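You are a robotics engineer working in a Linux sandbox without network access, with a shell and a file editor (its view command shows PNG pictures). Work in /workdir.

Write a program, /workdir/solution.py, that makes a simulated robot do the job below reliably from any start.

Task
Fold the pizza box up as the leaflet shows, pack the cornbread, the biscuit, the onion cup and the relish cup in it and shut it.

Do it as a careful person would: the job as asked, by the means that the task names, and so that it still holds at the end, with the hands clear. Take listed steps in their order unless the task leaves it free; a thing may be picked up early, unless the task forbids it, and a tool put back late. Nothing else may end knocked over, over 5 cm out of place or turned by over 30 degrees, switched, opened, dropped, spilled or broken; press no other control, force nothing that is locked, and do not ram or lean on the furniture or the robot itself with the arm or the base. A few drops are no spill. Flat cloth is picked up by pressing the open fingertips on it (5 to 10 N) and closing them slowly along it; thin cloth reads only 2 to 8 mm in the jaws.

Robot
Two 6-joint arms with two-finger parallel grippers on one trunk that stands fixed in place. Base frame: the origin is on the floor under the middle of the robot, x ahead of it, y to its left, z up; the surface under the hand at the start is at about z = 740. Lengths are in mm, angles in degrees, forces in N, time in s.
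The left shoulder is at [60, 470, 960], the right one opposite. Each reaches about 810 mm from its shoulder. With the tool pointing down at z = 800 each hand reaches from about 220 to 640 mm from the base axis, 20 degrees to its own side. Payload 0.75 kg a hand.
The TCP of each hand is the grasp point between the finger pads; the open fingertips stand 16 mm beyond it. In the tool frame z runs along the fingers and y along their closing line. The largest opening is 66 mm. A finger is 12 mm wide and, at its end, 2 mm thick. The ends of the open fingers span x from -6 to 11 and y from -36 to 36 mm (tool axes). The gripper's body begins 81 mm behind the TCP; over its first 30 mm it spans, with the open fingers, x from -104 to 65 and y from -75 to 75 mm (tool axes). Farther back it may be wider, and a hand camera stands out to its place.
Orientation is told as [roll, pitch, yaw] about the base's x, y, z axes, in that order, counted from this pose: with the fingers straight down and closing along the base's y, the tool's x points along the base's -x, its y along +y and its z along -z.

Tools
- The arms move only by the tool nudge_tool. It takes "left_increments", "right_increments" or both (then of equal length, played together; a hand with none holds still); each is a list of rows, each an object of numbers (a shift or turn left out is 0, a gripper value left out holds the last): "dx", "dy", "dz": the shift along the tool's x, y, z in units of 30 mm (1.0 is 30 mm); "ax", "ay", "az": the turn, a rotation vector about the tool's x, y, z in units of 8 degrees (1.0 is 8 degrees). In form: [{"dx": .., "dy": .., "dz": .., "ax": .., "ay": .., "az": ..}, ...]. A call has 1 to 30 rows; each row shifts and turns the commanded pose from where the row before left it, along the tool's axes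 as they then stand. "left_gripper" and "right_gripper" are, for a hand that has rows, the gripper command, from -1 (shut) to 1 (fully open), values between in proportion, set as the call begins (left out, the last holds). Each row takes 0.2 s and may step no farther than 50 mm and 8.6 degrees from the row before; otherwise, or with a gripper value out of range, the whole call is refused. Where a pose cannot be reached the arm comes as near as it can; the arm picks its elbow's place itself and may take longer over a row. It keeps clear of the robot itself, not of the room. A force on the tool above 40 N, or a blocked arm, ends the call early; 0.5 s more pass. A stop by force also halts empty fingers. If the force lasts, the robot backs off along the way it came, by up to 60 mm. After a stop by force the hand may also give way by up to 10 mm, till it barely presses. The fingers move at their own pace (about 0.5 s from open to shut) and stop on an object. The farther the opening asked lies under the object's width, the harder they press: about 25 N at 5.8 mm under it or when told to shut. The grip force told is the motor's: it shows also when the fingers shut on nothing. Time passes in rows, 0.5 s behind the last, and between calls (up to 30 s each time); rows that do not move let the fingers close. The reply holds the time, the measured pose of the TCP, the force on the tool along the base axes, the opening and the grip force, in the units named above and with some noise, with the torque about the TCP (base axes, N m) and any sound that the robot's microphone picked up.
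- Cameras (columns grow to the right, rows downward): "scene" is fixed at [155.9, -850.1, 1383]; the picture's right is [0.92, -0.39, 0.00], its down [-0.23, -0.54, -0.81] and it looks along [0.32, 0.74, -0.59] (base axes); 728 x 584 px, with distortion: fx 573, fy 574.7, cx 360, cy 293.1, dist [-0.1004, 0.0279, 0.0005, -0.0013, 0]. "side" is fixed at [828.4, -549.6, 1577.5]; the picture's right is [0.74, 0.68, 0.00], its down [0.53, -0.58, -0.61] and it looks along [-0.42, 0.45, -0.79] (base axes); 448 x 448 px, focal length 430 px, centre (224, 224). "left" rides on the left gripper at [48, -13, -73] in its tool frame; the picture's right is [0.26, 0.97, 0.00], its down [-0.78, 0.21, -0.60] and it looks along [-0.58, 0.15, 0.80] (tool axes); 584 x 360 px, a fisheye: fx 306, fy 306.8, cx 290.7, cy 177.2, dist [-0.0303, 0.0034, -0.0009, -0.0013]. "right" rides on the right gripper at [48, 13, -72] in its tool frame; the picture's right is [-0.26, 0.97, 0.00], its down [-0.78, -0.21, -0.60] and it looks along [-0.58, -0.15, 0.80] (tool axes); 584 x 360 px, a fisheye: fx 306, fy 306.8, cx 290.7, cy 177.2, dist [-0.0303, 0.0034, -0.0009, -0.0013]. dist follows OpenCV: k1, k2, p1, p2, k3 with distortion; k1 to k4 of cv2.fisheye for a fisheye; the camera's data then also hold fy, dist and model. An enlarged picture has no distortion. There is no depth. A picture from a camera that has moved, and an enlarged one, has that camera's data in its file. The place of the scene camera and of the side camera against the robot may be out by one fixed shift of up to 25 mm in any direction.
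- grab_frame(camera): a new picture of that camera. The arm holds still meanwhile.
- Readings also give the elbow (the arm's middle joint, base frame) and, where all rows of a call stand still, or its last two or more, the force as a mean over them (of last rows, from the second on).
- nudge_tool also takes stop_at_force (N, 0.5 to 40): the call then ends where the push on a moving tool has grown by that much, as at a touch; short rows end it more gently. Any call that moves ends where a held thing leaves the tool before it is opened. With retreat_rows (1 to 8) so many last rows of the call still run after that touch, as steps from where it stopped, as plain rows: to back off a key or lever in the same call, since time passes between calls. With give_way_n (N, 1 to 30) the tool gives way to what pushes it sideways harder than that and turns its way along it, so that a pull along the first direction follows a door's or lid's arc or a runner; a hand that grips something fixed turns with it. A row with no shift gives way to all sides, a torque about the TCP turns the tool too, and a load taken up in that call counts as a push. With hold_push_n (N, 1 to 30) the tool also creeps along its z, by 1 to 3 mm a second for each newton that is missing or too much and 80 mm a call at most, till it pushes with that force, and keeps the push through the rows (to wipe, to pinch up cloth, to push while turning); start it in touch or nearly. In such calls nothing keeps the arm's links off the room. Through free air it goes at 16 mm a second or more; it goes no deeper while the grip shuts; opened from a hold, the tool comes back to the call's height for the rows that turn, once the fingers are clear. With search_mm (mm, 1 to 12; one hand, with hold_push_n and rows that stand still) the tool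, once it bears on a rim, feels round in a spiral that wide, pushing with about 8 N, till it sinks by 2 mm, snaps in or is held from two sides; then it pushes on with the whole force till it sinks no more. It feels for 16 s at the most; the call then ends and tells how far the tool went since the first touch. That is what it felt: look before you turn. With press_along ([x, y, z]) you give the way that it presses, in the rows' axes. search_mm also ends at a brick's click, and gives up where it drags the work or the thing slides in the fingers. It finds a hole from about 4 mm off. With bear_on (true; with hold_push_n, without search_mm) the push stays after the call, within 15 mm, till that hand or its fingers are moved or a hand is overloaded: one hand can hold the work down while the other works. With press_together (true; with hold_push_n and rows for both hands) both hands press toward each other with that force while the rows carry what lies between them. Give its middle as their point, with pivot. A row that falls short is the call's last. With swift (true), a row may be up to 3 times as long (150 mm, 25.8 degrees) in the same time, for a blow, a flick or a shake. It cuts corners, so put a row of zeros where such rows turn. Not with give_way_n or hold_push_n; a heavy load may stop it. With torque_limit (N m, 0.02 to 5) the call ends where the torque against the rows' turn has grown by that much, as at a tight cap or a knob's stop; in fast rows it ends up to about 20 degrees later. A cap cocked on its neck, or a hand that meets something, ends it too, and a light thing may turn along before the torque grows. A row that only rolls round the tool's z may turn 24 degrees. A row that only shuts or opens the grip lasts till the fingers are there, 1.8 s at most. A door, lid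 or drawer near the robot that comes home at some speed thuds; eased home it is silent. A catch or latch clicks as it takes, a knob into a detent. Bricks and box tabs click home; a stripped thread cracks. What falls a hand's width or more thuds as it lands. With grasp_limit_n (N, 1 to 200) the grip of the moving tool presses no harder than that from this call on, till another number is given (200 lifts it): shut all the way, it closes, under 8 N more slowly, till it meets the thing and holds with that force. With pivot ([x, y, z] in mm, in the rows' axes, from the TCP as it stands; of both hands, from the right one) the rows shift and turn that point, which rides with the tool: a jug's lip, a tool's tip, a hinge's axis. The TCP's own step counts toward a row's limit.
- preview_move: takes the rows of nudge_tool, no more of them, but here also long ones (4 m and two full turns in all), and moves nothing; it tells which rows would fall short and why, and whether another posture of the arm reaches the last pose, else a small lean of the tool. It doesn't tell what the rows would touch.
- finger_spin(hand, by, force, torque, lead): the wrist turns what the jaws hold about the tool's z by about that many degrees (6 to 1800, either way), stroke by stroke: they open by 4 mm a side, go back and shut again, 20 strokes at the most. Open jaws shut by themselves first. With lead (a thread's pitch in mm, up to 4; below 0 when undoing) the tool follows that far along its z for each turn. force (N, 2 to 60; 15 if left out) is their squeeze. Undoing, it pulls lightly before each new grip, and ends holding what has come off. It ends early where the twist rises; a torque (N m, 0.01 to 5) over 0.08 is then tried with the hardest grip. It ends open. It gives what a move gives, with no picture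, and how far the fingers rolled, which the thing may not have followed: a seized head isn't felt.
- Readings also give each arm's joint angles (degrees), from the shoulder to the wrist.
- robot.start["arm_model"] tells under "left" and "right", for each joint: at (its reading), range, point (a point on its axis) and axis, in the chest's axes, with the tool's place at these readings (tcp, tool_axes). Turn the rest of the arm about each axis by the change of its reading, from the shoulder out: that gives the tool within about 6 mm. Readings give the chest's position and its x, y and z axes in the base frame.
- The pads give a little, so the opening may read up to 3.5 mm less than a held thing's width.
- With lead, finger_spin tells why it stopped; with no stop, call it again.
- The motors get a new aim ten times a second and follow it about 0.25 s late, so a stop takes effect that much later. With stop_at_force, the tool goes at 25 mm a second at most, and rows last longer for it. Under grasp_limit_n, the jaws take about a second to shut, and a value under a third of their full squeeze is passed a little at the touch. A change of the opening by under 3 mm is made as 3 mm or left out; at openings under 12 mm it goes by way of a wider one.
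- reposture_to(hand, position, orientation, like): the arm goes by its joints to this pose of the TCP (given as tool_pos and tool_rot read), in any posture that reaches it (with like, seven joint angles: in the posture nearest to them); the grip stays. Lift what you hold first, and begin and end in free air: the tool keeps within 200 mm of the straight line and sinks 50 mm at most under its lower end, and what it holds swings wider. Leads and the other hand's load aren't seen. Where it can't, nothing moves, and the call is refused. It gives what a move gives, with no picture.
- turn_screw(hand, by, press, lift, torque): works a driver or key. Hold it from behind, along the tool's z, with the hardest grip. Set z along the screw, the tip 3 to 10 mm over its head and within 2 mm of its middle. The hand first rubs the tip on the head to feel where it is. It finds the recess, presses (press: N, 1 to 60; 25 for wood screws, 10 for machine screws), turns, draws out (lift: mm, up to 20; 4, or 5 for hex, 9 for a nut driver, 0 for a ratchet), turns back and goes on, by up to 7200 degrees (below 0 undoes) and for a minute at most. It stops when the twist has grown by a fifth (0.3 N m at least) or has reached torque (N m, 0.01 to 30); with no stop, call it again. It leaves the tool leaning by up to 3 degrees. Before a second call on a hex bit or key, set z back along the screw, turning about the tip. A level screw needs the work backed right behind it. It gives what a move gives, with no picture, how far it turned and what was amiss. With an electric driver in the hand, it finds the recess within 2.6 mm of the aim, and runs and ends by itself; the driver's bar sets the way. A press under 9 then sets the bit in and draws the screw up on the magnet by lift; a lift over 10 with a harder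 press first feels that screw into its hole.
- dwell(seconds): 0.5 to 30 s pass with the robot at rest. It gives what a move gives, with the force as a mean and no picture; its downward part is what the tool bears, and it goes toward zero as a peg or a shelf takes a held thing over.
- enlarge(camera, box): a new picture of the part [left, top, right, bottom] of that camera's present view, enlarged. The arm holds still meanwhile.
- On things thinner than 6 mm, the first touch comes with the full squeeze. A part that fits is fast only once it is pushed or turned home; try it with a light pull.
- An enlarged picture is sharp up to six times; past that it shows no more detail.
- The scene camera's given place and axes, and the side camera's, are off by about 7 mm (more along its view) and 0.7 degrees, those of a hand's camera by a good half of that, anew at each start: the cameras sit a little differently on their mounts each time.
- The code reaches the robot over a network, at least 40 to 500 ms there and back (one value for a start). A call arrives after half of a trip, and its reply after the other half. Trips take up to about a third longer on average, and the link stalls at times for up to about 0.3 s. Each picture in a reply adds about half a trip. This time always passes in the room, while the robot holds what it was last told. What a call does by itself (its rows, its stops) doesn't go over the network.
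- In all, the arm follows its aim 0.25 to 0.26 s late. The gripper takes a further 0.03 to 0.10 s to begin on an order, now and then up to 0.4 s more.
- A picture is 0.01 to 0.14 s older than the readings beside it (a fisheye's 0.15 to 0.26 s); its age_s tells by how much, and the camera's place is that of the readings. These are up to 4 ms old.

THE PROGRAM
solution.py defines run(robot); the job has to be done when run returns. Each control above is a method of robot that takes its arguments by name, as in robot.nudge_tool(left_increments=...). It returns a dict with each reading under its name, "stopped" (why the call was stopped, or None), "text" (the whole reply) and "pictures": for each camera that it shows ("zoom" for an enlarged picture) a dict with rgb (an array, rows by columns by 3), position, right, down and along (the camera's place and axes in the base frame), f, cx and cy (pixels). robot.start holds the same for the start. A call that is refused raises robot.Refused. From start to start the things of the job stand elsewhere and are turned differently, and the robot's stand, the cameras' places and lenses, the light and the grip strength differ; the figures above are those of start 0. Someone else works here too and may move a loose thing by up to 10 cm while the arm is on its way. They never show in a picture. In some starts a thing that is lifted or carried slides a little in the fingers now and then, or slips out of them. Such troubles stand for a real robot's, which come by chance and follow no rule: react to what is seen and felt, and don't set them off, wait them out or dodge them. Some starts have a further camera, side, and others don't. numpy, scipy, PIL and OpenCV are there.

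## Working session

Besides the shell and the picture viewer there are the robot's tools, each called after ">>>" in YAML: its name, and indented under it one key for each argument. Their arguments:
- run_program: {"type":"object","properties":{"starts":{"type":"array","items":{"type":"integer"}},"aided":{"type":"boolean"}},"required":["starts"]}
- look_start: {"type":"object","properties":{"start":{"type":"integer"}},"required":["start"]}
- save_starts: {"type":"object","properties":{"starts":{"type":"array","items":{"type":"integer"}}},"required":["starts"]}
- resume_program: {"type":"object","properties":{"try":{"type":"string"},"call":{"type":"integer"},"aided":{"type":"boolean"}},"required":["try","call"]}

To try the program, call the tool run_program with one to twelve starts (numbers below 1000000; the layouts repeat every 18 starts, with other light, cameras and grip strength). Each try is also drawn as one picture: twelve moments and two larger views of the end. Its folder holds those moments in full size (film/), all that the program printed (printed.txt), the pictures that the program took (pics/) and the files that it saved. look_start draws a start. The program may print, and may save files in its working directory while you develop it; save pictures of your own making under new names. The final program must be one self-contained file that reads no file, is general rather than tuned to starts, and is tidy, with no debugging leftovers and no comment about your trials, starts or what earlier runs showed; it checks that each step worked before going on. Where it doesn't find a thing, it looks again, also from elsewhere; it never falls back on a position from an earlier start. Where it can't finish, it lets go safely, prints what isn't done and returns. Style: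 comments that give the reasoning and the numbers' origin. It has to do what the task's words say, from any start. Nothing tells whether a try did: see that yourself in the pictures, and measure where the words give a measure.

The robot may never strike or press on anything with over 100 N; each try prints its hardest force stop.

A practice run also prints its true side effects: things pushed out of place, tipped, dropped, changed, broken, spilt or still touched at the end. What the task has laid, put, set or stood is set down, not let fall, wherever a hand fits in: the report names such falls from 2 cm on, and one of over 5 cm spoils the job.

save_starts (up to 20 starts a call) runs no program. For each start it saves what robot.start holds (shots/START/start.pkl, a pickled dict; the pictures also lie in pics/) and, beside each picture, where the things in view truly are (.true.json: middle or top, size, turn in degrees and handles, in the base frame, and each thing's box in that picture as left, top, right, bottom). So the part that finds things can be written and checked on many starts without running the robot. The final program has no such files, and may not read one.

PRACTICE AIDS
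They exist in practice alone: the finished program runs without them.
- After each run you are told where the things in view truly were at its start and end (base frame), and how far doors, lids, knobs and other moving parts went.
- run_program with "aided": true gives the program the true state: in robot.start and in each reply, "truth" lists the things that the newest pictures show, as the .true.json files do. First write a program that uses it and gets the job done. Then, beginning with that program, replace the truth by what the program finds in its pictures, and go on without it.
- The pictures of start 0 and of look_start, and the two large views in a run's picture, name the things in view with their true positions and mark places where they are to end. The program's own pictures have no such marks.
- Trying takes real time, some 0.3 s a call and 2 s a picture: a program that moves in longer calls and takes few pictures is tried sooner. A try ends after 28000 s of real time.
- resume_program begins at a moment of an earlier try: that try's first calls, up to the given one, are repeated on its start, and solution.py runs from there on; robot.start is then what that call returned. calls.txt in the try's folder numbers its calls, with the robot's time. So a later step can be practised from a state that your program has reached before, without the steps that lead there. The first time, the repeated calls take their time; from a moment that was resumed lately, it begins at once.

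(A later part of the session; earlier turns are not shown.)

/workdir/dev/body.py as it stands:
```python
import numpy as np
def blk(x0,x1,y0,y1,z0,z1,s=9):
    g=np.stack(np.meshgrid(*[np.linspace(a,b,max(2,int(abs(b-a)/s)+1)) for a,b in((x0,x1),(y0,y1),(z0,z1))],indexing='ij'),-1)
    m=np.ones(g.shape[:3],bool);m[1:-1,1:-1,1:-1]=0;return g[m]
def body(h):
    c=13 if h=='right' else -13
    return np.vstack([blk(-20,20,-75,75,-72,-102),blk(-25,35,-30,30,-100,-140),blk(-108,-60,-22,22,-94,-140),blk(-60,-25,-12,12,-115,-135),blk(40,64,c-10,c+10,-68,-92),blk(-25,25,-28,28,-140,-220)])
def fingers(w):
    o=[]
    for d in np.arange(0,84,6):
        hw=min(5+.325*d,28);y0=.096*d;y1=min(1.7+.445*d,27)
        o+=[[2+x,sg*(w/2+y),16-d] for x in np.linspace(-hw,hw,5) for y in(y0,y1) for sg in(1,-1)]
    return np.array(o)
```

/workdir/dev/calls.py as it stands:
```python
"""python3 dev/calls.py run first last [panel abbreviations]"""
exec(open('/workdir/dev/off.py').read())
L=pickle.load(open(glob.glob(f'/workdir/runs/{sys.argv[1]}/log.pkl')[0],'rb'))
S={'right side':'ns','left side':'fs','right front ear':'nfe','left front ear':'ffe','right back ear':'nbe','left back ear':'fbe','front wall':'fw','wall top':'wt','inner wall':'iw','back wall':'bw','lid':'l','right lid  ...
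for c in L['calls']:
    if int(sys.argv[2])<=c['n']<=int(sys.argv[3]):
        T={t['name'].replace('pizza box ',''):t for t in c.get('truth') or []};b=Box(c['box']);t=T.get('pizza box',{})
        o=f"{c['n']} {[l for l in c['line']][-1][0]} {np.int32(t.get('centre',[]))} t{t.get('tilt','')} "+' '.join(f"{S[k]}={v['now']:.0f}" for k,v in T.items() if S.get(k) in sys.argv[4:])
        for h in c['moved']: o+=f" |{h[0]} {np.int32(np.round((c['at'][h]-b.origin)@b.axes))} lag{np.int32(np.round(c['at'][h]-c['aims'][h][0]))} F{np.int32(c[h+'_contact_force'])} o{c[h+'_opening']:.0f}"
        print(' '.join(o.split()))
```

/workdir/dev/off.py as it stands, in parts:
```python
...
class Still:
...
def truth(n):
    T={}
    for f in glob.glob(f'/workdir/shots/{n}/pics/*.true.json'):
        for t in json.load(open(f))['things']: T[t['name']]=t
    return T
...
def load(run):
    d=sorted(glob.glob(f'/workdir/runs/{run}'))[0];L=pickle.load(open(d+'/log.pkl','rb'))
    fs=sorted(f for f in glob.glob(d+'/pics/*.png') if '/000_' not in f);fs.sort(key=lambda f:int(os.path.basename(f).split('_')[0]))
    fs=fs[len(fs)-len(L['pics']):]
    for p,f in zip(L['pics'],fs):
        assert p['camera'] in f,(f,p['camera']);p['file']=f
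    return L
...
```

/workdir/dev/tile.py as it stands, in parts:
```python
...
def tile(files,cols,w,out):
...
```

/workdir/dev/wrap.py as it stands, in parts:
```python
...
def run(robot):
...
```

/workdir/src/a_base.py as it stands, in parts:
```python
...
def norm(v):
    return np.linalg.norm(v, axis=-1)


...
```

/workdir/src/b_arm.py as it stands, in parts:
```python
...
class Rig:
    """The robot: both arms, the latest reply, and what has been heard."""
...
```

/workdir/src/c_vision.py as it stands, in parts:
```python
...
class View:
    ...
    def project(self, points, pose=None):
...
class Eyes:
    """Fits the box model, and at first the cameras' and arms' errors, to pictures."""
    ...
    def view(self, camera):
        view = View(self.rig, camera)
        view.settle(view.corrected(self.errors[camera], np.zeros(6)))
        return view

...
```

```bash
cd /workdir && for r in 4 7 11 12 15; do echo == $r; python3 - <<EOF
import pickle,glob
L=pickle.load(open(glob.glob('/workdir/runs/058_start$r/log.pkl')[0],'rb'))
n=[v[0] for k,v in L['states'].items() if 'crease the back' in k][0]
import subprocess
print(subprocess.run(f"python3 dev/calls.py 058_start$r {n+3} {n+20} bw l nbe fbe ns fs nw fwg| grep -v -e '|l' | cut -c1-150",shell=True,capture_output=True,text=True).stdout)
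print(subprocess.run(f"python3 dev/calls.py 058_start$r {n+1} {n+1} bw l nbe fbe ns fs nw fwg| cut -c1-150",shell=True,capture_output=True,text=True).stdout)
EOF
done; ls runs/058_start1/film
```

```text
== 4
537 crease_back [383 -71 754] t0 ns=90 fs=90 fwg=94 nbe=85 l=-1 fbe=80 |r [ 31 -373 127] lag[-1 0 -3] F[-5 3 2] o66
538 crease_back [384 -71 754] t0 ns=90 fs=90 fwg=94 l=-1 nbe=85 nw=93 |r [ 32 -374 82] lag[ 0 -1 -3] F[-5 2 3] o66
540 crease_back [381 -58 791] t23 l=-1 ns=90 fwg=94 fs=90 nw=93 bw=1 |r [ 28 -265 58] lag[-4 0 -1] F[2 0 2] o66
542 push_lid [381 -66 755] t1 l=32 fwg=94 ns=90 nw=93 fs=89 bw=22 |r [ 31 -222 127] lag[-1 -3 -3] F[ 6 -2 -5] o66
543 push_lid [382 -67 754] t0 l=84 fwg=94 ns=90 nw=93 fs=89 fbe=82 |r [ 32 -103 175] lag[ 0 -2 -5] F[-1 -1 -3] o66
544 push_lid [382 -67 753] t0 l=84 fwg=103 ns=90 nw=103 fs=89 fbe=150 |r [ 37 -41 164] lag[ 5 -3 -1] F[-5 -7 0] o66
545 crease_back [382 -67 754] t0 l=84 fwg=103 ns=90 nw=103 fs=89 fbe=150
546 push_lid [382 -67 753] t0 l=74 fwg=94 ns=90 nw=93 fs=89 fbe=90 |r [ 29 -102 177] lag[-3 0 -3] F[ 7 4 -2] o66
547 push_lid [382 -67 753] t0 l=43 fwg=94 ns=90 nw=93 fs=89 nbe=90 |r [ 32 -237 147] lag[ 0 0 -2] F[-6 0 3] o66
548 push_lid [382 -67 753] t0 ns=90 l=43 fwg=94 fs=89 nw=93 nbe=90 |r [ 31 -291 96] lag[-1 1 -3] F[-5 2 3] o66
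549 crease_back [382 -67 753] t0 ns=90 fs=89 l=43 nbe=90 fbe=90 fwg=94 |r [ 32 -360 112] lag[ 0 0 -3] F[-2 1 -2] o66
552 stand_back [383 -69 753] t0 ns=90 fs=89 nbe=90 fbe=90 bw=18 |r [ -18 -400 237] lag[-1 0 -3] F[ 7 -1 2] o66

534 clamp [383 -67 753] t0 ns=90 fs=90 nbe=85 fbe=80 bw=1 |l [-35 91 83] lag[ 0 -2 -2] F[-6 10 1] o51

== 7
464 crease_back [381 -69 754] t0 ns=90 fs=90 fwg=97 nbe=85 l=-1 |r [ 28 -371 125] lag[-4 1 -4] F[-1 1 2] o66
465 crease_back [381 -69 754] t0 ns=90 fs=90 fwg=97 l=-1 nw=96 |r [ 30 -372 80] lag[-2 0 -4] F[-5 2 3] o66
467 crease_back [378 -57 790] t23 l=-2 ns=90 fwg=97 fs=90 nw=96 |r [ 28 -264 56] lag[-4 2 -4] F[ 2 -2 3] o66
469 push_lid [379 -65 757] t2 l=29 fwg=97 ns=90 nw=96 fs=89 bw=22 |r [ 30 -223 125] lag[-2 -3 -6] F[ 5 -2 -7] o66
470 push_lid [379 -66 753] t0 l=84 fwg=97 ns=90 nw=96 fs=89 fbe=82 |r [ 31 -103 175] lag[-1 -2 -5] F[-2 -2 -3] o66
471 push_lid [379 -66 753] t0 l=85 fwg=105 ns=90 nw=105 fs=89 fbe=148 |r [ 35 -41 163] lag[ 3 -3 -2] F[-5 -6 1] o66
472 crease_back [379 -66 754] t0 l=85 fwg=106 ns=90 nw=105 fs=89 fbe=148
473 push_lid [379 -66 753] t0 l=75 fwg=97 ns=90 nw=96 fs=89 fbe=88 |r [ 30 -100 175] lag[-2 1 -5] F[ 7 2 -1] o66
474 push_lid [379 -66 753] t0 l=44 fwg=97 ns=90 nw=96 fs=89 |r [ 32 -236 146] lag[ 0 1 -3] F[-5 1 3] o66
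475 push_lid [380 -66 753] t0 ns=90 l=44 fwg=97 fs=89 nw=96 |r [ 31 -291 96] lag[-1 2 -3] F[-4 3 4] o66
476 crease_back [380 -66 753] t0 ns=90 fs=89 l=44 nbe=88 fbe=88 |r [ 30 -360 110] lag[-2 1 -4] F[-1 1 -3] o66
479 stand_back [381 -68 753] t0 ns=90 fs=89 nbe=88 fbe=88 |r [ -8 -400 237] lag[-1 0 -3] F[ 6 -2 1] o66

461 clamp [380 -67 753] t0 ns=90 fs=90 nbe=85 fbe=80 |l [-34 91 83] lag[ 1 -2 -2] F[-4 8 1] o50

== 11
466 crease_back [387 -60 753] t0 ns=90 fs=90 fwg=97 nbe=84 l=-1 |r [ 28 -372 125] lag[-4 1 -4] F[-5 3 2] o66
467 crease_back [387 -60 753] t0 ns=90 fs=90 fwg=97 l=-1 nbe=84 |r [ 28 -375 81] lag[-4 -3 -3] F[-4 3 4] o66
469 crease_back [385 -47 791] t23 l=-1 ns=90 fwg=97 fs=90 nw=94 |r [ 27 -270 56] lag[-5 -5 -4] F[ 2 -1 1] o66
471 push_lid [385 -56 757] t2 l=42 fwg=97 ns=90 nw=94 fs=89 |r [ 30 -226 127] lag[-2 -6 -4] F[ 6 -2 -6] o66
472 push_lid [385 -56 756] t1 l=90 fwg=97 ns=90 nw=94 fs=89 fbe=74 |r [ 35 -110 177] lag[ 3 -8 -3] F[-4 -6 0] o66
473 push_lid [386 -56 755] t1 l=86 fwg=104 ns=90 nw=103 fs=89 fbe=147 |r [ 35 -45 162] lag[ 3 -7 -3] F[-8 -7 0] o66
474 crease_back [387 -56 755] t1 l=86 fwg=104 ns=90 nw=103 fs=89 fbe=148
475 push_lid [387 -56 753] t0 l=76 fwg=97 ns=90 nw=94 fs=89 fbe=87 |r [ 29 -103 175] lag[-3 -2 -4] F[ 7 4 -3] o66
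476 push_lid [387 -56 753] t0 l=43 fwg=97 ns=90 nw=94 fs=89 |r [ 28 -237 146] lag[-4 0 -3] F[-6 1 2] o66
477 push_lid [387 -56 753] t0 ns=90 l=43 fwg=97 fs=89 nw=94 |r [ 28 -294 96] lag[-4 -2 -2] F[-5 2 4] o66
478 crease_back [387 -56 753] t0 ns=90 fs=89 nbe=89 l=43 fbe=87 |r [ 29 -365 111] lag[-3 -4 -4] F[-2 2 -2] o66
481 stand_back [387 -58 753] t0 ns=90 fs=89 nbe=89 fbe=87 bw=16 |r [ -18 -405 237] lag[-1 -4 -3] F[ 7 -1 1] o66

463 clamp [386 -58 753] t0 ns=90 fs=90 nbe=84 fbe=73 bw=1 |l [-37 93 85] lag[-2 0 0] F[-5 9 0] o50

== 12
463 crease_back [378 -61 754] t0 ns=90 fs=90 fwg=94 nbe=85 l=-2 |r [ 31 -371 127] lag[-1 1 -2] F[-1 1 1] o66
464 crease_back [378 -61 754] t0 ns=90 fs=90 fwg=94 l=-2 nbe=85 |r [ 32 -372 83] lag[ 0 1 -1] F[-4 3 3] o66
466 crease_back [375 -48 791] t23 l=-2 ns=90 fwg=94 fs=90 nw=94 bw=2 |r [ 30 -265 58] lag[-2 0 -2] F[1 0 2] o66
468 push_lid [375 -56 755] t1 l=36 fwg=94 ns=90 nw=94 fs=89 bw=18 |r [ 33 -222 128] lag[ 1 -2 -3] F[ 5 -2 -6] o66
469 push_lid [376 -56 754] t0 l=87 fwg=94 ns=90 nw=94 fs=89 fbe=80 |r [ 34 -102 180] lag[ 2 -1 0] F[-5 -3 -1] o66
470 push_lid [376 -57 753] t0 l=86 fwg=104 ns=90 nw=104 fs=89 fbe=149 |r [ 40 -43 165] lag[ 8 -5 0] F[-6 -6 2] o66
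471 crease_back [376 -57 754] t0 l=86 fwg=104 ns=90 nw=104 fs=89 fbe=149
472 push_lid [376 -57 753] t0 l=76 fwg=95 ns=90 nw=94 fs=89 fbe=89 |r [ 32 -101 178] lag[ 0 0 -2] F[ 6 3 -2] o66
473 push_lid [376 -57 753] t0 l=44 fwg=94 ns=90 nw=94 fs=89 |r [ 34 -235 147] lag[ 2 2 -2] F[-5 0 3] o66
474 push_lid [376 -57 753] t0 ns=90 l=44 fwg=94 fs=89 nw=94 |r [ 32 -289 98] lag[ 0 3 -1] F[-5 2 4] o66
475 crease_back [376 -57 753] t0 ns=90 fs=89 l=44 nbe=88 fbe=89 |r [ 32 -360 113] lag[ 0 1 -2] F[-1 1 -3] o66
478 stand_back [377 -59 753] t0 ns=90 fs=89 nbe=88 fbe=89 bw=16 |r [ -6 -400 238] lag[ 1 0 -2] F[ 6 -1 1] o66

460 clamp [377 -58 753] t0 ns=90 fs=90 nbe=85 fbe=78 bw=2 |l [-34 92 84] lag[ 1 -1 -1] F[-5 9 0] o50

== 15
461 crease_back [378 -56 754] t0 ns=89 fs=89 fwg=93 nbe=85 l=-1 |r [ 31 -370 133] lag[-1 3 3] F[0 0 2] o66
462 crease_back [378 -56 754] t0 ns=89 fs=89 fwg=93 l=-1 nbe=85 |r [ 34 -371 88] lag[2 2 4] F[-4 1 4] o66
464 crease_back [375 -44 791] t23 l=-1 ns=89 fwg=93 fs=89 nw=91 bw=1 |r [ 31 -263 64] lag[-1 2 4] F[ 0 -1 2] o66
466 push_lid [375 -52 758] t3 l=41 fwg=93 ns=89 nw=91 fs=89 bw=13 |r [ 32 -220 134] lag[0 0 3] F[ 6 -2 -7] o66
467 push_lid [375 -52 753] t0 l=89 fwg=93 ns=89 fs=89 nw=91 fbe=79 |r [ 35 -102 188] lag[ 3 -1 8] F[-3 -2 -1] o66
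468 push_lid [376 -52 754] t0 l=100 fwg=104 ns=89 fs=89 nw=103 fbe=148 |r [ 37 -39 173] lag[ 5 -2 7] F[-5 -6 1] o66
469 crease_back [377 -52 754] t0 l=100 fwg=104 ns=89 fs=89 nw=103 fbe=148
470 push_lid [377 -52 753] t0 l=92 fwg=96 ns=89 fs=89 nw=95 fbe=94 |r [ 32 -101 186] lag[0 1 7] F[ 7 4 -1] o66
471 push_lid [377 -52 753] t0 l=52 fwg=93 ns=89 fs=89 nw=91 |r [ 32 -235 154] lag[0 2 5] F[-4 1 2] o66
472 push_lid [377 -52 753] t0 ns=89 l=52 fwg=93 fs=89 nw=91 |r [ 34 -289 103] lag[2 3 5] F[-4 2 4] o66
473 crease_back [377 -52 753] t0 ns=89 fs=89 l=52 nbe=89 fbe=88 |r [ 33 -358 118] lag[1 2 4] F[-1 0 -4] o66
476 stand_back [377 -53 753] t0 ns=89 fs=89 nbe=89 fbe=88 bw=9 |r [ -9 -399 243] lag[-2 1 3] F[7 0 0] o66

458 clamp [377 -56 753] t0 ns=89 fs=89 nbe=85 fbe=73 bw=1 |l [-34 94 85] lag[1 1 0] F[-5 8 0] o50

00_0s.png
01_52s.png
02_127s.png
03_196s.png
04_285s.png
05_400s.png
06_558s.png
07_661s.png
08_782s.png
09_905s.png
10_1081s.png
11_1087s.png
```

```bash
cd /workdir && cat dev/e13.py; cat dev/e12.py; grep -n "def raiselid" -A14 dev/lib0.py; cat runs/057_start0/printed.txt | grep -v '^$' | tail -22
```

```text
def main(b):
    W=b.box();h='right';L='left'
    def at(a,l,e,S,o=0): return W(*lidpt(a,l,S,1.5+5*abs(cs(a+l-e))+o,32)),turn(b.B@X,90-e)@across(b,h)
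    def to(p,q,n): b.play({h:b.line(h,[at(*k) for k in np.linspace(p,q,n+1)[1:]])})
    dwell(b,7);to((91,28,50,125),(85,7,40,125),6);to((85,7,40,125),(48,0,13,150),10);to((48,0,13,150),(28,0,13,165),6);look(b,'rest',h);print(b.truth(b.last).get('lid'))
    b.press(L,0*UP);b.grip(L,40);b.go(L,W(-30,96,80),step=10)
    RL=turn(b.B@X,-35)@across(b,L);f=A(-3,0,16);jgo(b,L,W(-10,120,80),RL,66);W=b.box()
    b.go(L,W(-10,108,45),pt=f,step=10);b.go(L,W(-10,98,45),pt=f,step=3);look(b,'stop',L)
    K=[(28,0,13,165),(48,0,13,160),(85,7,40,145),(91,28,50,135),(90,45,55,130),(90,70,60,125)]
    for k in range(5): to(K[k],K[k+1],9);look(b,'k%d'%k,h)
    b.zoom('side',W(0,0,60),400)
    W=b.box()
    b.go(L,W(-32,104,45),pt=f);b.go(L,W(-32,104,66),pt=f,step=6);b.go(L,W(-32,81,66),pt=f,step=4);look(b,'tuck',L);b.zoom('side',W(0,0,60),400)
    b.play({h:b.line(h,[at(90,l,60,125) for l in np.linspace(70,82,13)[1:]]),L:b.line(L,[(W(-32,y,66),None) for y in np.interp(range(12),[6,11],[81,87])],f)});look(b,'in',h)
    b.go(L,W(-32,160,90),pt=f);to((90,82,60,125),(90,90,60,125),8);b.press(h,-UP*10);dwell(b,8);look(b,'shut',h)
    unhold(b,100,h);look(b,'off');park(b,h);park(b,L)
    for k in range(3): ang(b,'',('back wall','lid','lid flap'));print(b.truth(b.last).get('lid'));dwell(b,30)
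    b.zoom('side',W(0,0,30),350)
def clamp(b,x=-25):
    W=b.box();L='left';R=b.B@turn(Y,-8)@frame(-UP,Y)
    b.go(L,W(x-10,93,85),R,grip=50);b.go(L,W(x,93,22),step=10);b.grip(L,0);b.show('clamp',L)
    o=W(0,98,0);P=W(x,93,22);ax=b.B@X
    return lambda p:(o+turn(ax,-p)@(P-o),turn(ax,-p)@R)
def bend(b,O,c,u,n,r,al,top,tag):
    h='right'
    def at(t,sg,back=0):
        d=u*cs(t)+n*sn(t);z=-(d*sn(al)+c*cs(al));return O+d*r-z*back,frame(z,sg*(n*cs(t)-u*sn(t)))
    sg=min((1,-1),key=lambda s:max(abs(ik(h,at(t,s)[0],at(t,s)[1])[5]) for t in range(0,top,10)))
    for t in (0,40,80,top): print(np.degrees(ik(h,*at(t,sg))))
    P,R=at(0,sg,55);jgo(b,h,P+n*50,R,66);b.go(h,P,R);b.go(h,at(0,sg)[0],step=10);b.zoom('side',O,300);b.grip(h,0);b.show(tag+' pinch',h)
    b.play({h:b.line(h,[at(t,sg) for t in np.linspace(0,top,26)[1:]])});dwell(b,5);b.zoom('side',O,300);b.grab('side');b.show(tag+' max',h,r=b.last)
    b.play({h:b.line(h,[at(t,sg) for t in np.linspace(top,.52*top,10)[1:]])});b.grip(h,40);P,R=at(.52*top,sg,90);b.go(h,P+n*50);b.grab('side');b.show(tag+' set',r=b.last)
def jgo(b,h,P,R,w):
    q0=ik(h,*b.want[h]);q1=ik(h,P-R@TIP,R);P0=b.want[h][0]+b.want[h][1]@TIP
    b.play({h:b.line(h,[(P0+(P-P0)*k,fk(h,q0+(q1-q0)*k)[1]) for k in np.linspace(0,1,7)[1:]],ang=7)},{h:w})
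def main(b):
    L='left';pose=clamp(b);W=b.box()
    b.play({L:b.line(L,[pose(p) for p in np.linspace(0,36,13)[1:]])});b.press(L,-UP*10);b.grab('side');b.show('pitched',L,r=b.last);print(b.truth(b.last).get('lid flap'))
    T=turn(b.B@X,-30);o=W(0,98,0);V=lambda *p:o+T@(W(*p)-o);B=T@b.B;print(V(0,-355,1.5))
    for s in (-1,1): bend(b,V(s*86.3,-287,1.5),-B@Y,s*B@X,B@UP,23,26-4*s,122,'wing%d'%s)
    bend(b,V(0,-332,1.5),B@X,-B@Y,B@UP,22,90,115,'flap')
    b.press(L,0*UP);b.play({L:b.line(L,[pose(p) for p in np.linspace(36,0,13)[1:]])});b.grab('side');b.show('down',L,r=b.last)
306:def raiselid(b):
307-    W=b.box();h='right'
308-    def at(a,back=0):
309-        k=np.interp(a,[0,20,95,115],[0,0,10,25]);g=min(a+80,122);d=A(0,-cs(a+80),sn(a+80))
310-        return W(*(lidpt(a-k,k,182,0,-30)+d*(22+back))),b.B@frame(A(0,cs(g),-sn(g)),A(0,sn(g),cs(g)))
311-    jgo(b,h,*at(0,70),44);b.go(h,at(0)[0],step=10);b.grip(h,0)
312-    b.play({h:b.line(h,[at(a) for a in np.linspace(0,42,11)[1:]])})
313-    f=lambda w:A(2,-w/2+1,16)
314-    b.play({h:[(at(a)[0]-at(a)[1]@f(w),at(a)[1]) for a,w in ((44,14),(47,26),(50,30))]},{h:30})
315-    b.play({h:b.line(h,[at(a) for a in np.linspace(50,112,15)[1:]],f(30))});dwell(b,6);look(b,'raised',h);print(b.truth(b.last).get('lid'))
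316-    b.play({h:b.line(h,[at(a) for a in np.linspace(112,38,16)[1:]],f(30))});b.go(h,at(38,50)[0]);look(b,'rest');print(b.truth(b.last).get('lid'))
317-def shut(b):
318-    W=b.box();h='right';L='left';S=125
319-    def at(a,l,e,o=0): return W(*lidpt(a,l,S,1.5+5*abs(cs(a+l-e))+o,32)),turn(b.B@X,90-e)@across(b,h)
320-    def to(p,q,n): b.play({h:b.line(h,[at(*k) for k in np.linspace(p,q,n+1)[1:]])})
374 m0.82 [378.2 -98.9  -1.7] [378.0, -98.0] -2.0 fw=81/90 wt=80/94 iw=92/86 bw=5/2 l=-7 ns=87/90 nfe=79 nbe=82/86 fs=87/90 ffe=76 fbe=82
411 m0.78 [ 380.1 -113.4   -1.9] [379.0, -114.0] -2.0 fw=87/90 wt=69/92 iw=106/87 bw=2 lf=77 ns=87/90 nw=74 nfe=80 nbe=83 fs=90 fwg=73 ffe=79 fbe=83
== set the far wing upright 411 t830 real1161
442 m0.77 [ 378.8 -117.3   -2.6] [378.0, -118.0] -3.0 fw=88/90 wt=59/91 iw=114/88 lf=76/78 ns=87/90 nw=74 nfe=80 nbe=84 fs=89 fwg=96 ffe=80 fbe=82
== set the near wing upright 442 t889 real1255
473 m0.76 [ 379.8 -120.4   -2.9] [378.0, -122.0] -3.0 fw=88/90 wt=55/90 iw=118/89 lf=75/78 ns=87/90 nw=91/96 nfe=80 nbe=83 fs=89 fwg=96 ffe=80 fbe=82
== slide the box to the food 473 t948 real1352
489 m0.78 [382.2 -56.8  -0.4] [381.0, -58.0] -1.0 fw=88/90 wt=57/89 iw=117/90 l=-1 lf=76/78 ns=87/90 nw=92/96 nfe=81 nbe=84 fs=89 fwg=95 ffe=78 fbe=83
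== crease the back wall 489 t975 real1380
515 m0.77 [382.1 -55.4  -1. ] [381.0, -57.0] -1.0 fw=88/90 wt=52/88 iw=120/91 bw=38 l=13/12 lf=80/78 ns=87/90 nw=96 nfe=82 nbe=84 fs=88 fwg=94/96 ffe=80 fbe=84
== shut the lid 515 t1035 real1475
541 m0.81 [381.  -57.1  -1. ] [380.0, -58.0] -1.0 fw=88/90 wt=59/88 iw=130/91 bw=89 l=93 lf=116/87 ns=91/90 nw=116/96 nfe=80 nbe=83 fs=89 fwg=81/96 ffe=78 fbe=81
== ALL DONE 541 real1558
Traceback (most recent call last):
  File "solution.py", line 1461, in run
    _LOG['states']['end']=(_N[0],_save(j));_pk.dump(_LOG,open('log.pkl','wb'));print('\n'*3000)
                                           ~~~~~~~~^^^^^^^^^^^^^^^^^^^^^^^^^^^
_pickle.PicklingError: Can't pickle <class '<run_path>.Box'>: import of module '<run_path>' failed
```

```bash
cd /workdir && cat > dev/trace.py <<'EOF'
"""python3 dev/trace.py run abbrev [min change]"""
import sys,glob,pickle
S={'right side':'ns','left side':'fs','right front ear':'nfe','left front ear':'ffe','right back ear':'nbe','left back ear':'fbe','front wall':'fw','wall top':'wt','inner wall':'iw','back wall':'bw','lid':'l','right lid wing':'nw','left lid wing':'fwg','lid flap':'lf'}
for d in sorted(glob.glob(f'/workdir/runs/{sys.argv[1]}/log.pkl')):
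    L=pickle.load(open(d,'rb'));print(d.split('/')[-2])
    for ab in sys.argv[2].split(','):
        last=0;o=[]
        for c in L['calls']:
            for t in c.get('truth') or []:
                if S.get(t['name'].replace('pizza box ',''))==ab and abs(t['now']-last)>float((sys.argv+[2])[3]):
                    last=t['now'];o.append(f"{c['n']}:{c['line'][-1][0][:8]}={last:.0f}")
        print(' ',ab,' '.join(o))
EOF
python3 dev/trace.py '058_start[14]' fbe,nbe,ffe,nfe,fs 2; python3 dev/trace.py '058_start1[15]' fbe 2
```

```text
058_start1
  fbe 117:raise_si=-4 119:raise_si=-1 183:fold_ear=149 185:fold_ear=85 254:hold_dow=81 270:stand_ba=78 314:stand_ba=74 455:push_lid=149 457:push_lid=89 478:push_lid=149 479:push_lid=161 480:push_lid=172 489:stand_ba=104 504:push_lid=156 505:push_lid=166 506:push_lid=172
  nbe 142:raise_si=-4 144:raise_si=-1 163:fold_ear=150 165:fold_ear=85 460:crease_b=90 489:stand_ba=104 515:stand_ba=172 526:shut_lid=104 530:push_lid=158 532:push_lid=172 541:stand_ba=104
  ffe 117:raise_si=-2 118:raise_si=-6 119:raise_si=-1 224:fold_ear=146 226:fold_ear=86 227:fold_ear=83 259:crease_f=88 261:crease_f=84 302:press_ta=90
  nfe 143:raise_si=-4 144:raise_si=-1 203:fold_ear=146 205:fold_ear=86 206:fold_ear=84 259:crease_f=88 261:crease_f=84 284:roll_inn=103 285:roll_inn=108 286:roll_inn=103 288:wait_unt=100 289:roll_inn=98 290:roll_inn=90
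  fs 85:roll=50 86:roll=53 91:shift=38 97:shift=27 111:raise_si=84 112:raise_si=78 114:raise_si=86 116:raise_si=88 117:raise_si=138 119:raise_si=81 137:raise_si=78 182:fold_ear=89 186:fold_ear=79 223:fold_ear=89 227:fold_ear=79 285:roll_inn=85 286:roll_inn=92 290:roll_inn=88
058_start4
  fbe 154:roll=3 184:raise_si=1 191:raise_si=-4 192:raise_si=-6 193:raise_si=-1 270:fold_ear=149 272:fold_ear=85 341:hold_dow=82 544:push_lid=150 546:push_lid=90 567:push_lid=148 568:push_lid=161 569:push_lid=172 578:stand_ba=104 606:push_lid=157 607:push_lid=166 608:push_lid=172 617:stand_ba=104
  nbe 154:roll=-3 230:raise_si=-5 231:raise_si=-1 250:fold_ear=150 252:fold_ear=86 547:push_lid=90 577:stand_ba=172 578:stand_ba=104
  ffe 192:raise_si=-6 193:raise_si=-1 311:fold_ear=146 313:fold_ear=86 314:fold_ear=84 346:crease_f=88 348:crease_f=84 391:press_ta=90
  nfe 230:raise_si=-5 231:raise_si=-1 290:fold_ear=145 292:fold_ear=85 346:crease_f=88 348:crease_f=84 371:roll_inn=108 374:wait_unt=106 376:wait_unt=102 377:wait_unt=98 378:roll_inn=90
  fs 146:roll=48 147:roll=51 152:shift=36 158:shift=26 185:raise_si=84 186:raise_si=79 188:raise_si=86 191:raise_si=138 193:raise_si=80 269:fold_ear=89 273:fold_ear=79 310:fold_ear=89 312:fold_ear=87 314:fold_ear=79 372:roll_inn=92 381:roll_inn=88
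058_start11
  fbe 136:raise_si=-4 137:raise_si=-6 138:raise_si=-1 202:fold_ear=149 204:fold_ear=85 273:hold_dow=80 275:hold_dow=78 332:stand_ba=73 473:push_lid=147 475:push_lid=87 496:push_lid=143 497:push_lid=157 498:push_lid=171 515:shut_lid=104 522:push_lid=154 523:push_lid=165 524:push_lid=172 541:shut_lid=104 548:push_lid=154 549:push_lid=165 550:push_lid=172
058_start15
  fbe 130:raise_si=-3 195:fold_ear=0 196:fold_ear=148 198:fold_ear=84 267:hold_dow=81 283:stand_ba=79 327:stand_ba=73 467:push_lid=79 468:push_lid=148 470:push_lid=94 473:crease_b=88
```

```bash
cd /workdir; cat dev/tile.py; cat dev/dry2.py; python3 - <<'EOF'
exec(open('/workdir/dev/off.py').read())
T=truth(0)
for k,v in T.items():
    if 'pizza' not in k: print(v)
EOF
```

```text
import sys,cv2,numpy as np,glob,os
def tile(files,cols,w,out):
    ims=[]
    for f in files:
        im=cv2.imread(f) if isinstance(f,str) else f
        im=cv2.resize(im,(w,int(im.shape[0]*w/im.shape[1])),interpolation=cv2.INTER_AREA)
        if isinstance(f,str): cv2.putText(im,os.path.basename(f)[:-4],(3,16),0,.5,(0,255,255),1)
        ims.append(im)
    rows=[]
    for k in range(0,len(ims),cols):
        r=ims[k:k+cols];h=max(i.shape[0] for i in r)
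        r=[np.pad(i,((0,h-i.shape[0]),(0,0),(0,0))) for i in r]+[np.zeros((h,w,3),np.uint8)]*(cols-len(r))
        rows.append(np.hstack(r))
    cv2.imwrite(out,np.vstack(rows))
if __name__=='__main__':
    d=sys.argv[1]
    d=sorted(glob.glob('runs/*'))[-1] if d=='-' else sorted(glob.glob(f'runs/{d}*'))[0]
    fs=sorted(glob.glob(d+'/pics/*.png'))
    sel=sys.argv[4:]
    fs=[f for s in sel for f in fs if s in os.path.basename(f)] if sel else [f for f in fs if '000_' not in f]
    tile(fs,int(sys.argv[2]),int(sys.argv[3]),'pics/t.png')
"""kinematic dry run of src: python3 dev/dry2.py layout [edge]"""
exec(open('/workdir/dev/off.py').read())
import traceback
from body import body,fingers
from scipy.spatial import cKDTree
BODY={h:body(h) for h in SHOULDER}
class Fake:
    class Refused(Exception): pass
    def __init__(s,n):
        s.start=pickle.load(open(f'/workdir/shots/{n}/start.pkl','rb'));s.r=dict(s.start);s.c={};s.n=0;s.rows=0;s.t=0;s.last=None
    def nudge_tool(s,**k):
        s.n+=1;s.r=dict(s.r);msg={}
        for h in SHOULDER:
            if h+'_gripper' in k: s.r[h+'_opening']=max(6,33*(k[h+'_gripper']+1))
            if h+'_gripper' in k and k.get('grasp_limit_n',200)<50 and k[h+'_gripper']<0: s.r[h+'_opening']=49
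        N=max(len(k.get(h+'_increments',[])) for h in SHOULDER);s.t+=N*.2+1
        for i in range(N):
            Q={}
            for h in SHOULDER:
                if h+'_increments' in k:
                    row=k[h+'_increments'][i];p,R=s.c[h];d=30*vec(*[row[a] for a in('dx','dy','dz')]);w=8*vec(*[row[a] for a in('ax','ay','az')])
                    if norm(d)>48.9 or norm(w)>8.49: msg['STEP '+h]=i
                    s.c[h]=(p+R@d,R@turn(w))
                q=inverse(h,*s.c[h]);D=np.degrees(q)
                if D[1]>80 or D[2]<8 or D[4]>125 or D[4]<5 or abs(D[5])>174 or abs(D[3])>174: msg['LIMIT '+h]=D.round().astype(int).tolist()
                p,R=forward(h,q+SAG*own_weight(h,q));s.r[h+'_tool_pos']=list(p);s.r[h+'_tool_rot']=list(Rotation.from_matrix(R@np.diag([-1.,1,-1])).as_euler('xyz',degrees=True))
                Q[h]=p+np.vstack([BODY[h],fingers(s.r[h+'_opening'])])@R.T
                if ((Q[h][:,0]<183)&(Q[h][:,2]<834)|(Q[h][:,0]<163)&(Q[h][:,2]<880)).any(): msg['PLATFORM '+h]=i
                if norm(J.rig.arms[h].aim.force)==0 and 'travel' in [f.name for f in traceback.extract_stack()] and h+'_increments' in k:
                    P=J.box.points(*DENSE);d=cKDTree(P).query(Q[h])[0].min()
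                    if d<15: msg['BOX '+h]=min(round(d),msg.get('BOX '+h,99))
            d=cKDTree(Q['left']).query(Q['right'],distance_upper_bound=30)[0].min()
            if d<15: msg['CLOSE']=min(round(d),msg.get('CLOSE',99))
        at=[(f.name,f.lineno) for f in traceback.extract_stack() if hasattr(Job,f.name) and f.name!='do']
        if msg and (at,list(msg))!=s.last: print('  ',s.n,at,msg)
        s.last=(at,list(msg));return s.r
    def dwell(s,seconds): s.n+=1;s.t+=seconds+.5;return s.r
iy,ix=np.nonzero(BLANK_CHART[::12,::12]>=0);DENSE=BLANK_CHART[::12,::12][iy,ix],np.c_[ix*6-200,iy*6-400,0*ix+1.5]
Job.look=lambda s,*a,**k:None
def cal(self):
    for arm in (self.right,self.left): self.stand_back(arm,400)
    for arm in (self.left,self.right):
        for *place,spin,ay,ax in CALIBRATION_POSES[arm.name]: arm.travel(arm.lean(Aim(WORK_MIDDLE+place,turn(Y,ay)@turn(UP,spin)@DOWN),X,ax))
        self.stand_back(arm,400)
    self.box.values[:2]=T['pizza box']['centre'][:2];self.board_edge=vec(0,self.box.values[0]-170)
Job.calibrate=cal;Job.wait_until=lambda *a:None
if os.path.exists('/workdir/dev/dryfood.py'): exec(open('/workdir/dev/dryfood.py').read())
TRIES=1
for n in sys.argv[1:]:
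    T=truth(n);F=Fake(n);J=Job(F);F.c={h:a.sent for h,a in J.rig.arms.items()};J.rig.clicks=2;print('layout',n)
    for step in J.plan():
        try: J.do(step)
        except StepFailed as e: print('FAIL',step.name,e)
    print('calls',F.n,'time',round(F.t))
{'name': 'cornbread', 'centre': [334.0, 158.0, 770.0], 'size': [55.0, 50.0, 28.0], 'yaw': -68.0, 'tilt': 0, 'foot_top_z': [756.0, 784.0], 'box': [211, -41, 279, 14]}
{'name': 'biscuit', 'centre': [406.0, 170.0, 769.0], 'size': [52.0, 52.0, 27.0], 'yaw': 103.0, 'tilt': 0, 'foot_top_z': [756.0, 783.0], 'box': [216, 26, 267, 74]}
{'name': 'onion cup', 'centre': [490.0, 164.0, 766.0], 'size': [49.0, 49.0, 28.0], 'yaw': 91.0, 'tilt': 0, 'foot_top_z': [752.0, 780.0], 'box': [201, 93, 245, 138]}
{'name': 'relish cup', 'centre': [569.0, 165.0, 766.0], 'size': [49.0, 49.0, 28.0], 'yaw': 91.0, 'tilt': 0, 'foot_top_z': [752.0, 780.0], 'box': [196, 146, 233, 185]}
{'name': 'sheet pan', 'centre': [435.0, 220.0, 757.0], 'size': [110.0, 320.0, 10.0], 'yaw': 126.0, 'tilt': 0, 'foot_top_z': [752.0, 762.0], 'box': [163, -60, 355, 191]}
{'name': 'black packing board', 'centre': [453.0, -171.0, 746.0], 'size': [840.0, 340.0, 12.0], 'yaw': -89.0, 'tilt': 0, 'foot_top_z': [740.0, 752.0], 'box': [-43, -136, 353, 195]}
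```

```bash
cd /workdir && python3 - <<'EOF'
exec(open('/workdir/dev/off.py').read())
ims=[]
for r in (1,4,7,11,12,15):
    L=load(f'058_start{r}')
    for k in (6,7):
        ims.append(cv2.imread(L['pics'][k]['file']))
tile(ims,3,584,'pics/t.png')
for n in range(18):
    T=truth(n)
    print(n,[ (k[:3],[int(c) for c in T[k]['centre']],T[k]['tilt']) for k in ('cornbread','biscuit','onion cup','relish cup')],T['cornbread']['yaw'],T['cornbread']['size'],T['sheet pan']['centre'][:2],T['sheet pan']['yaw'],[k for k in T if 'pizza' not in k and k not in('cornbread','biscuit','onion cup','relish cup','sheet pan','black packing board')])
EOF
```

```text
0 [('cor', [334, 158, 770], 0), ('bis', [406, 170, 769], 0), ('oni', [490, 164, 766], 0), ('rel', [569, 165, 766], 0)] -68.0 [55.0, 50.0, 28.0] [435.0, 220.0] 126.0 []Traceback (most recent call last):
  File "<stdin>", line 10, in <module>
KeyError: 'sheet pan'
```

View /workdir/pics/t.png

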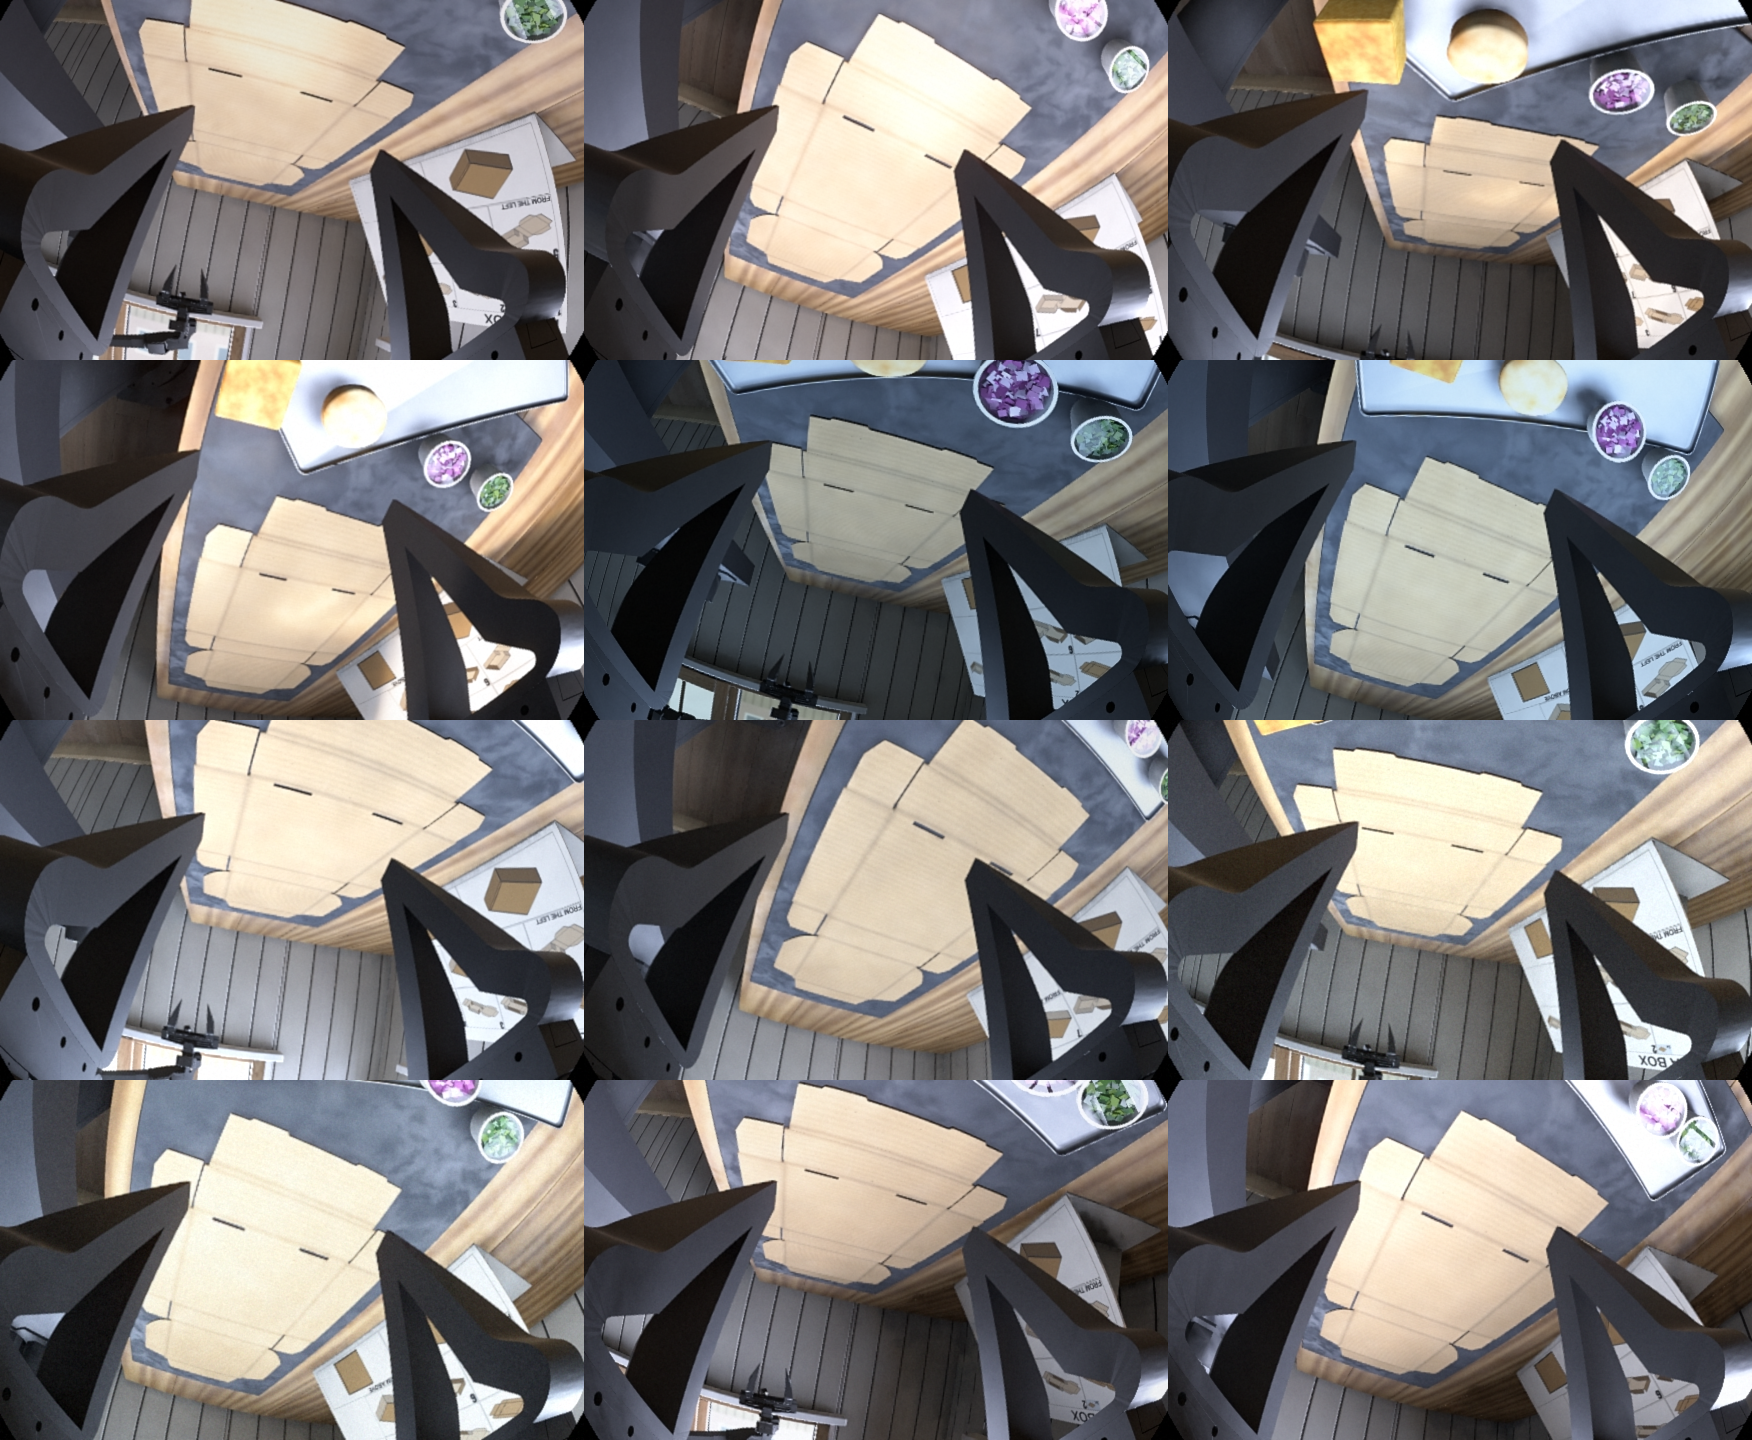

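```bash
cd /workdir && python3 - <<'EOF'
exec(open('/workdir/dev/off.py').read())
for n in range(18):
    T=truth(n)
    print(n,' '.join(f"{k[:3]}{[int(c) for c in T[k]['centre']]}t{T[k]['tilt']}" for k in ('cornbread','biscuit','onion cup','relish cup')).replace(', ',','),T['cornbread']['yaw'],[(T[k]['size'][0],T[k]['size'][2]) for k in ('cornbread','biscuit','onion cup')] if n<3 else '',T['black packing board']['centre'][:2],[k for k in T if 'pizza' not in k and k not in('cornbread','biscuit','onion cup','relish cup','sheet pan','black packing board')])
ims=[]
for n in range(18):
    S=pickle.load(open(f'shots/{n}/start.pkl','rb'));e=Eyes(Rig(Still(S)));T=truth(n)
    c=np.mean([T[k]['centre'] for k in ('cornbread','biscuit','onion cup','relish cup')],0)
    for cam in ('scene','left'):
        v=e.view(cam);p=v.project(c[None])[0];s=norm(v.project(c[None]+X*100)[0]-p)*2.2 if cam=='scene' else 200
        ims.append(cv2.getRectSubPix(np.ascontiguousarray(v.picture['rgb'][...,::-1]),(int(2*s),int(1.23*s)),tuple(map(float,p))) if cam=='scene' else v.picture['rgb'][...,::-1])
tile(ims,6,300,'pics/t.png')
EOF
```

```text
0 cor[334,158,770]t0 bis[406,170,769]t0 oni[490,164,766]t0 rel[569,165,766]t0 -68.0 [(55.0, 28.0), (52.0, 27.0), (49.0, 28.0)] [453.0, -171.0] []
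1 cor[323,236,776]t0 bis[397,241,769]t0 oni[481,237,766]t0 rel[560,236,766]t0 -88.0 [(55.0, 28.0), (52.0, 27.0), (49.0, 28.0)] [437.0, -98.0] []
2 cor[321,208,766]t0 bis[401,209,765]t0 oni[480,211,766]t0 rel[561,217,775]t18 -86.0 [(55.0, 28.0), (52.0, 27.0), (49.0, 28.0)] [446.0, -125.0] []
3 cor[328,174,772]t10 bis[409,179,775]t14 oni[491,175,766]t0 rel[570,175,766]t0 -86.0  [449.0, -160.0] []
4 cor[351,140,776]t0 bis[431,141,769]t0 oni[530,143,766]t0 rel[609,144,766]t0 -86.0  [494.0, -193.0] []
5 cor[378,256,773]t8 bis[455,257,769]t0 oni[534,258,770]t0 rel[609,285,770]t0 -86.0  [495.0, -78.0] []
6 cor[333,150,774]t15 bis[415,157,774]t13 oni[497,184,770]t0 rel[572,153,770]t0 -89.0  [448.0, -181.0] []
7 cor[331,177,770]t0 bis[411,177,769]t0 oni[488,179,774]t14 rel[569,175,766]t0 -88.0  [445.0, -159.0] []
8 cor[326,259,770]t0 bis[399,245,773]t8 oni[476,254,770]t0 rel[553,269,770]t0 -88.0  [441.0, -77.0] []
9 cor[368,124,766]t0 bis[448,126,765]t0 oni[520,153,773]t10 rel[595,132,770]t0 -86.0  [495.0, -208.0] []
10 cor[336,237,770]t0 bis[416,235,769]t0 oni[495,234,770]t0 rel[574,232,770]t0 -88.0  [447.0, -100.0] []
11 cor[381,284,770]t0 bis[461,283,769]t0 oni[540,281,770]t0 rel[619,280,770]t0 -88.0  [493.0, -53.0] []
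12 cor[305,183,774]t9 bis[379,199,769]t0 oni[452,222,773]t10 rel[528,209,766]t0 -78.0  [408.0, -124.0] []
13 cor[326,169,770]t0 bis[405,174,769]t0 oni[482,194,770]t0 rel[533,170,774]t12 -87.0  [444.0, -165.0] []
14 cor[328,150,766]t0 bis[408,149,765]t0 oni[488,168,770]t0 rel[565,165,770]t0 -88.0  [440.0, -187.0] []
15 cor[340,233,774]t7 bis[417,227,769]t0 oni[493,226,770]t0 rel[543,232,770]t0 -83.0  [447.0, -109.0] []
16 cor[324,264,766]t0 bis[404,266,765]t0 oni[485,271,775]t16 rel[562,268,770]t0 -86.0  [447.0, -69.0] []
17 cor[319,116,766]t0 bis[399,137,775]t0 oni[483,164,770]t0 rel[550,137,773]t10 -88.0  [440.0, -217.0] []
```

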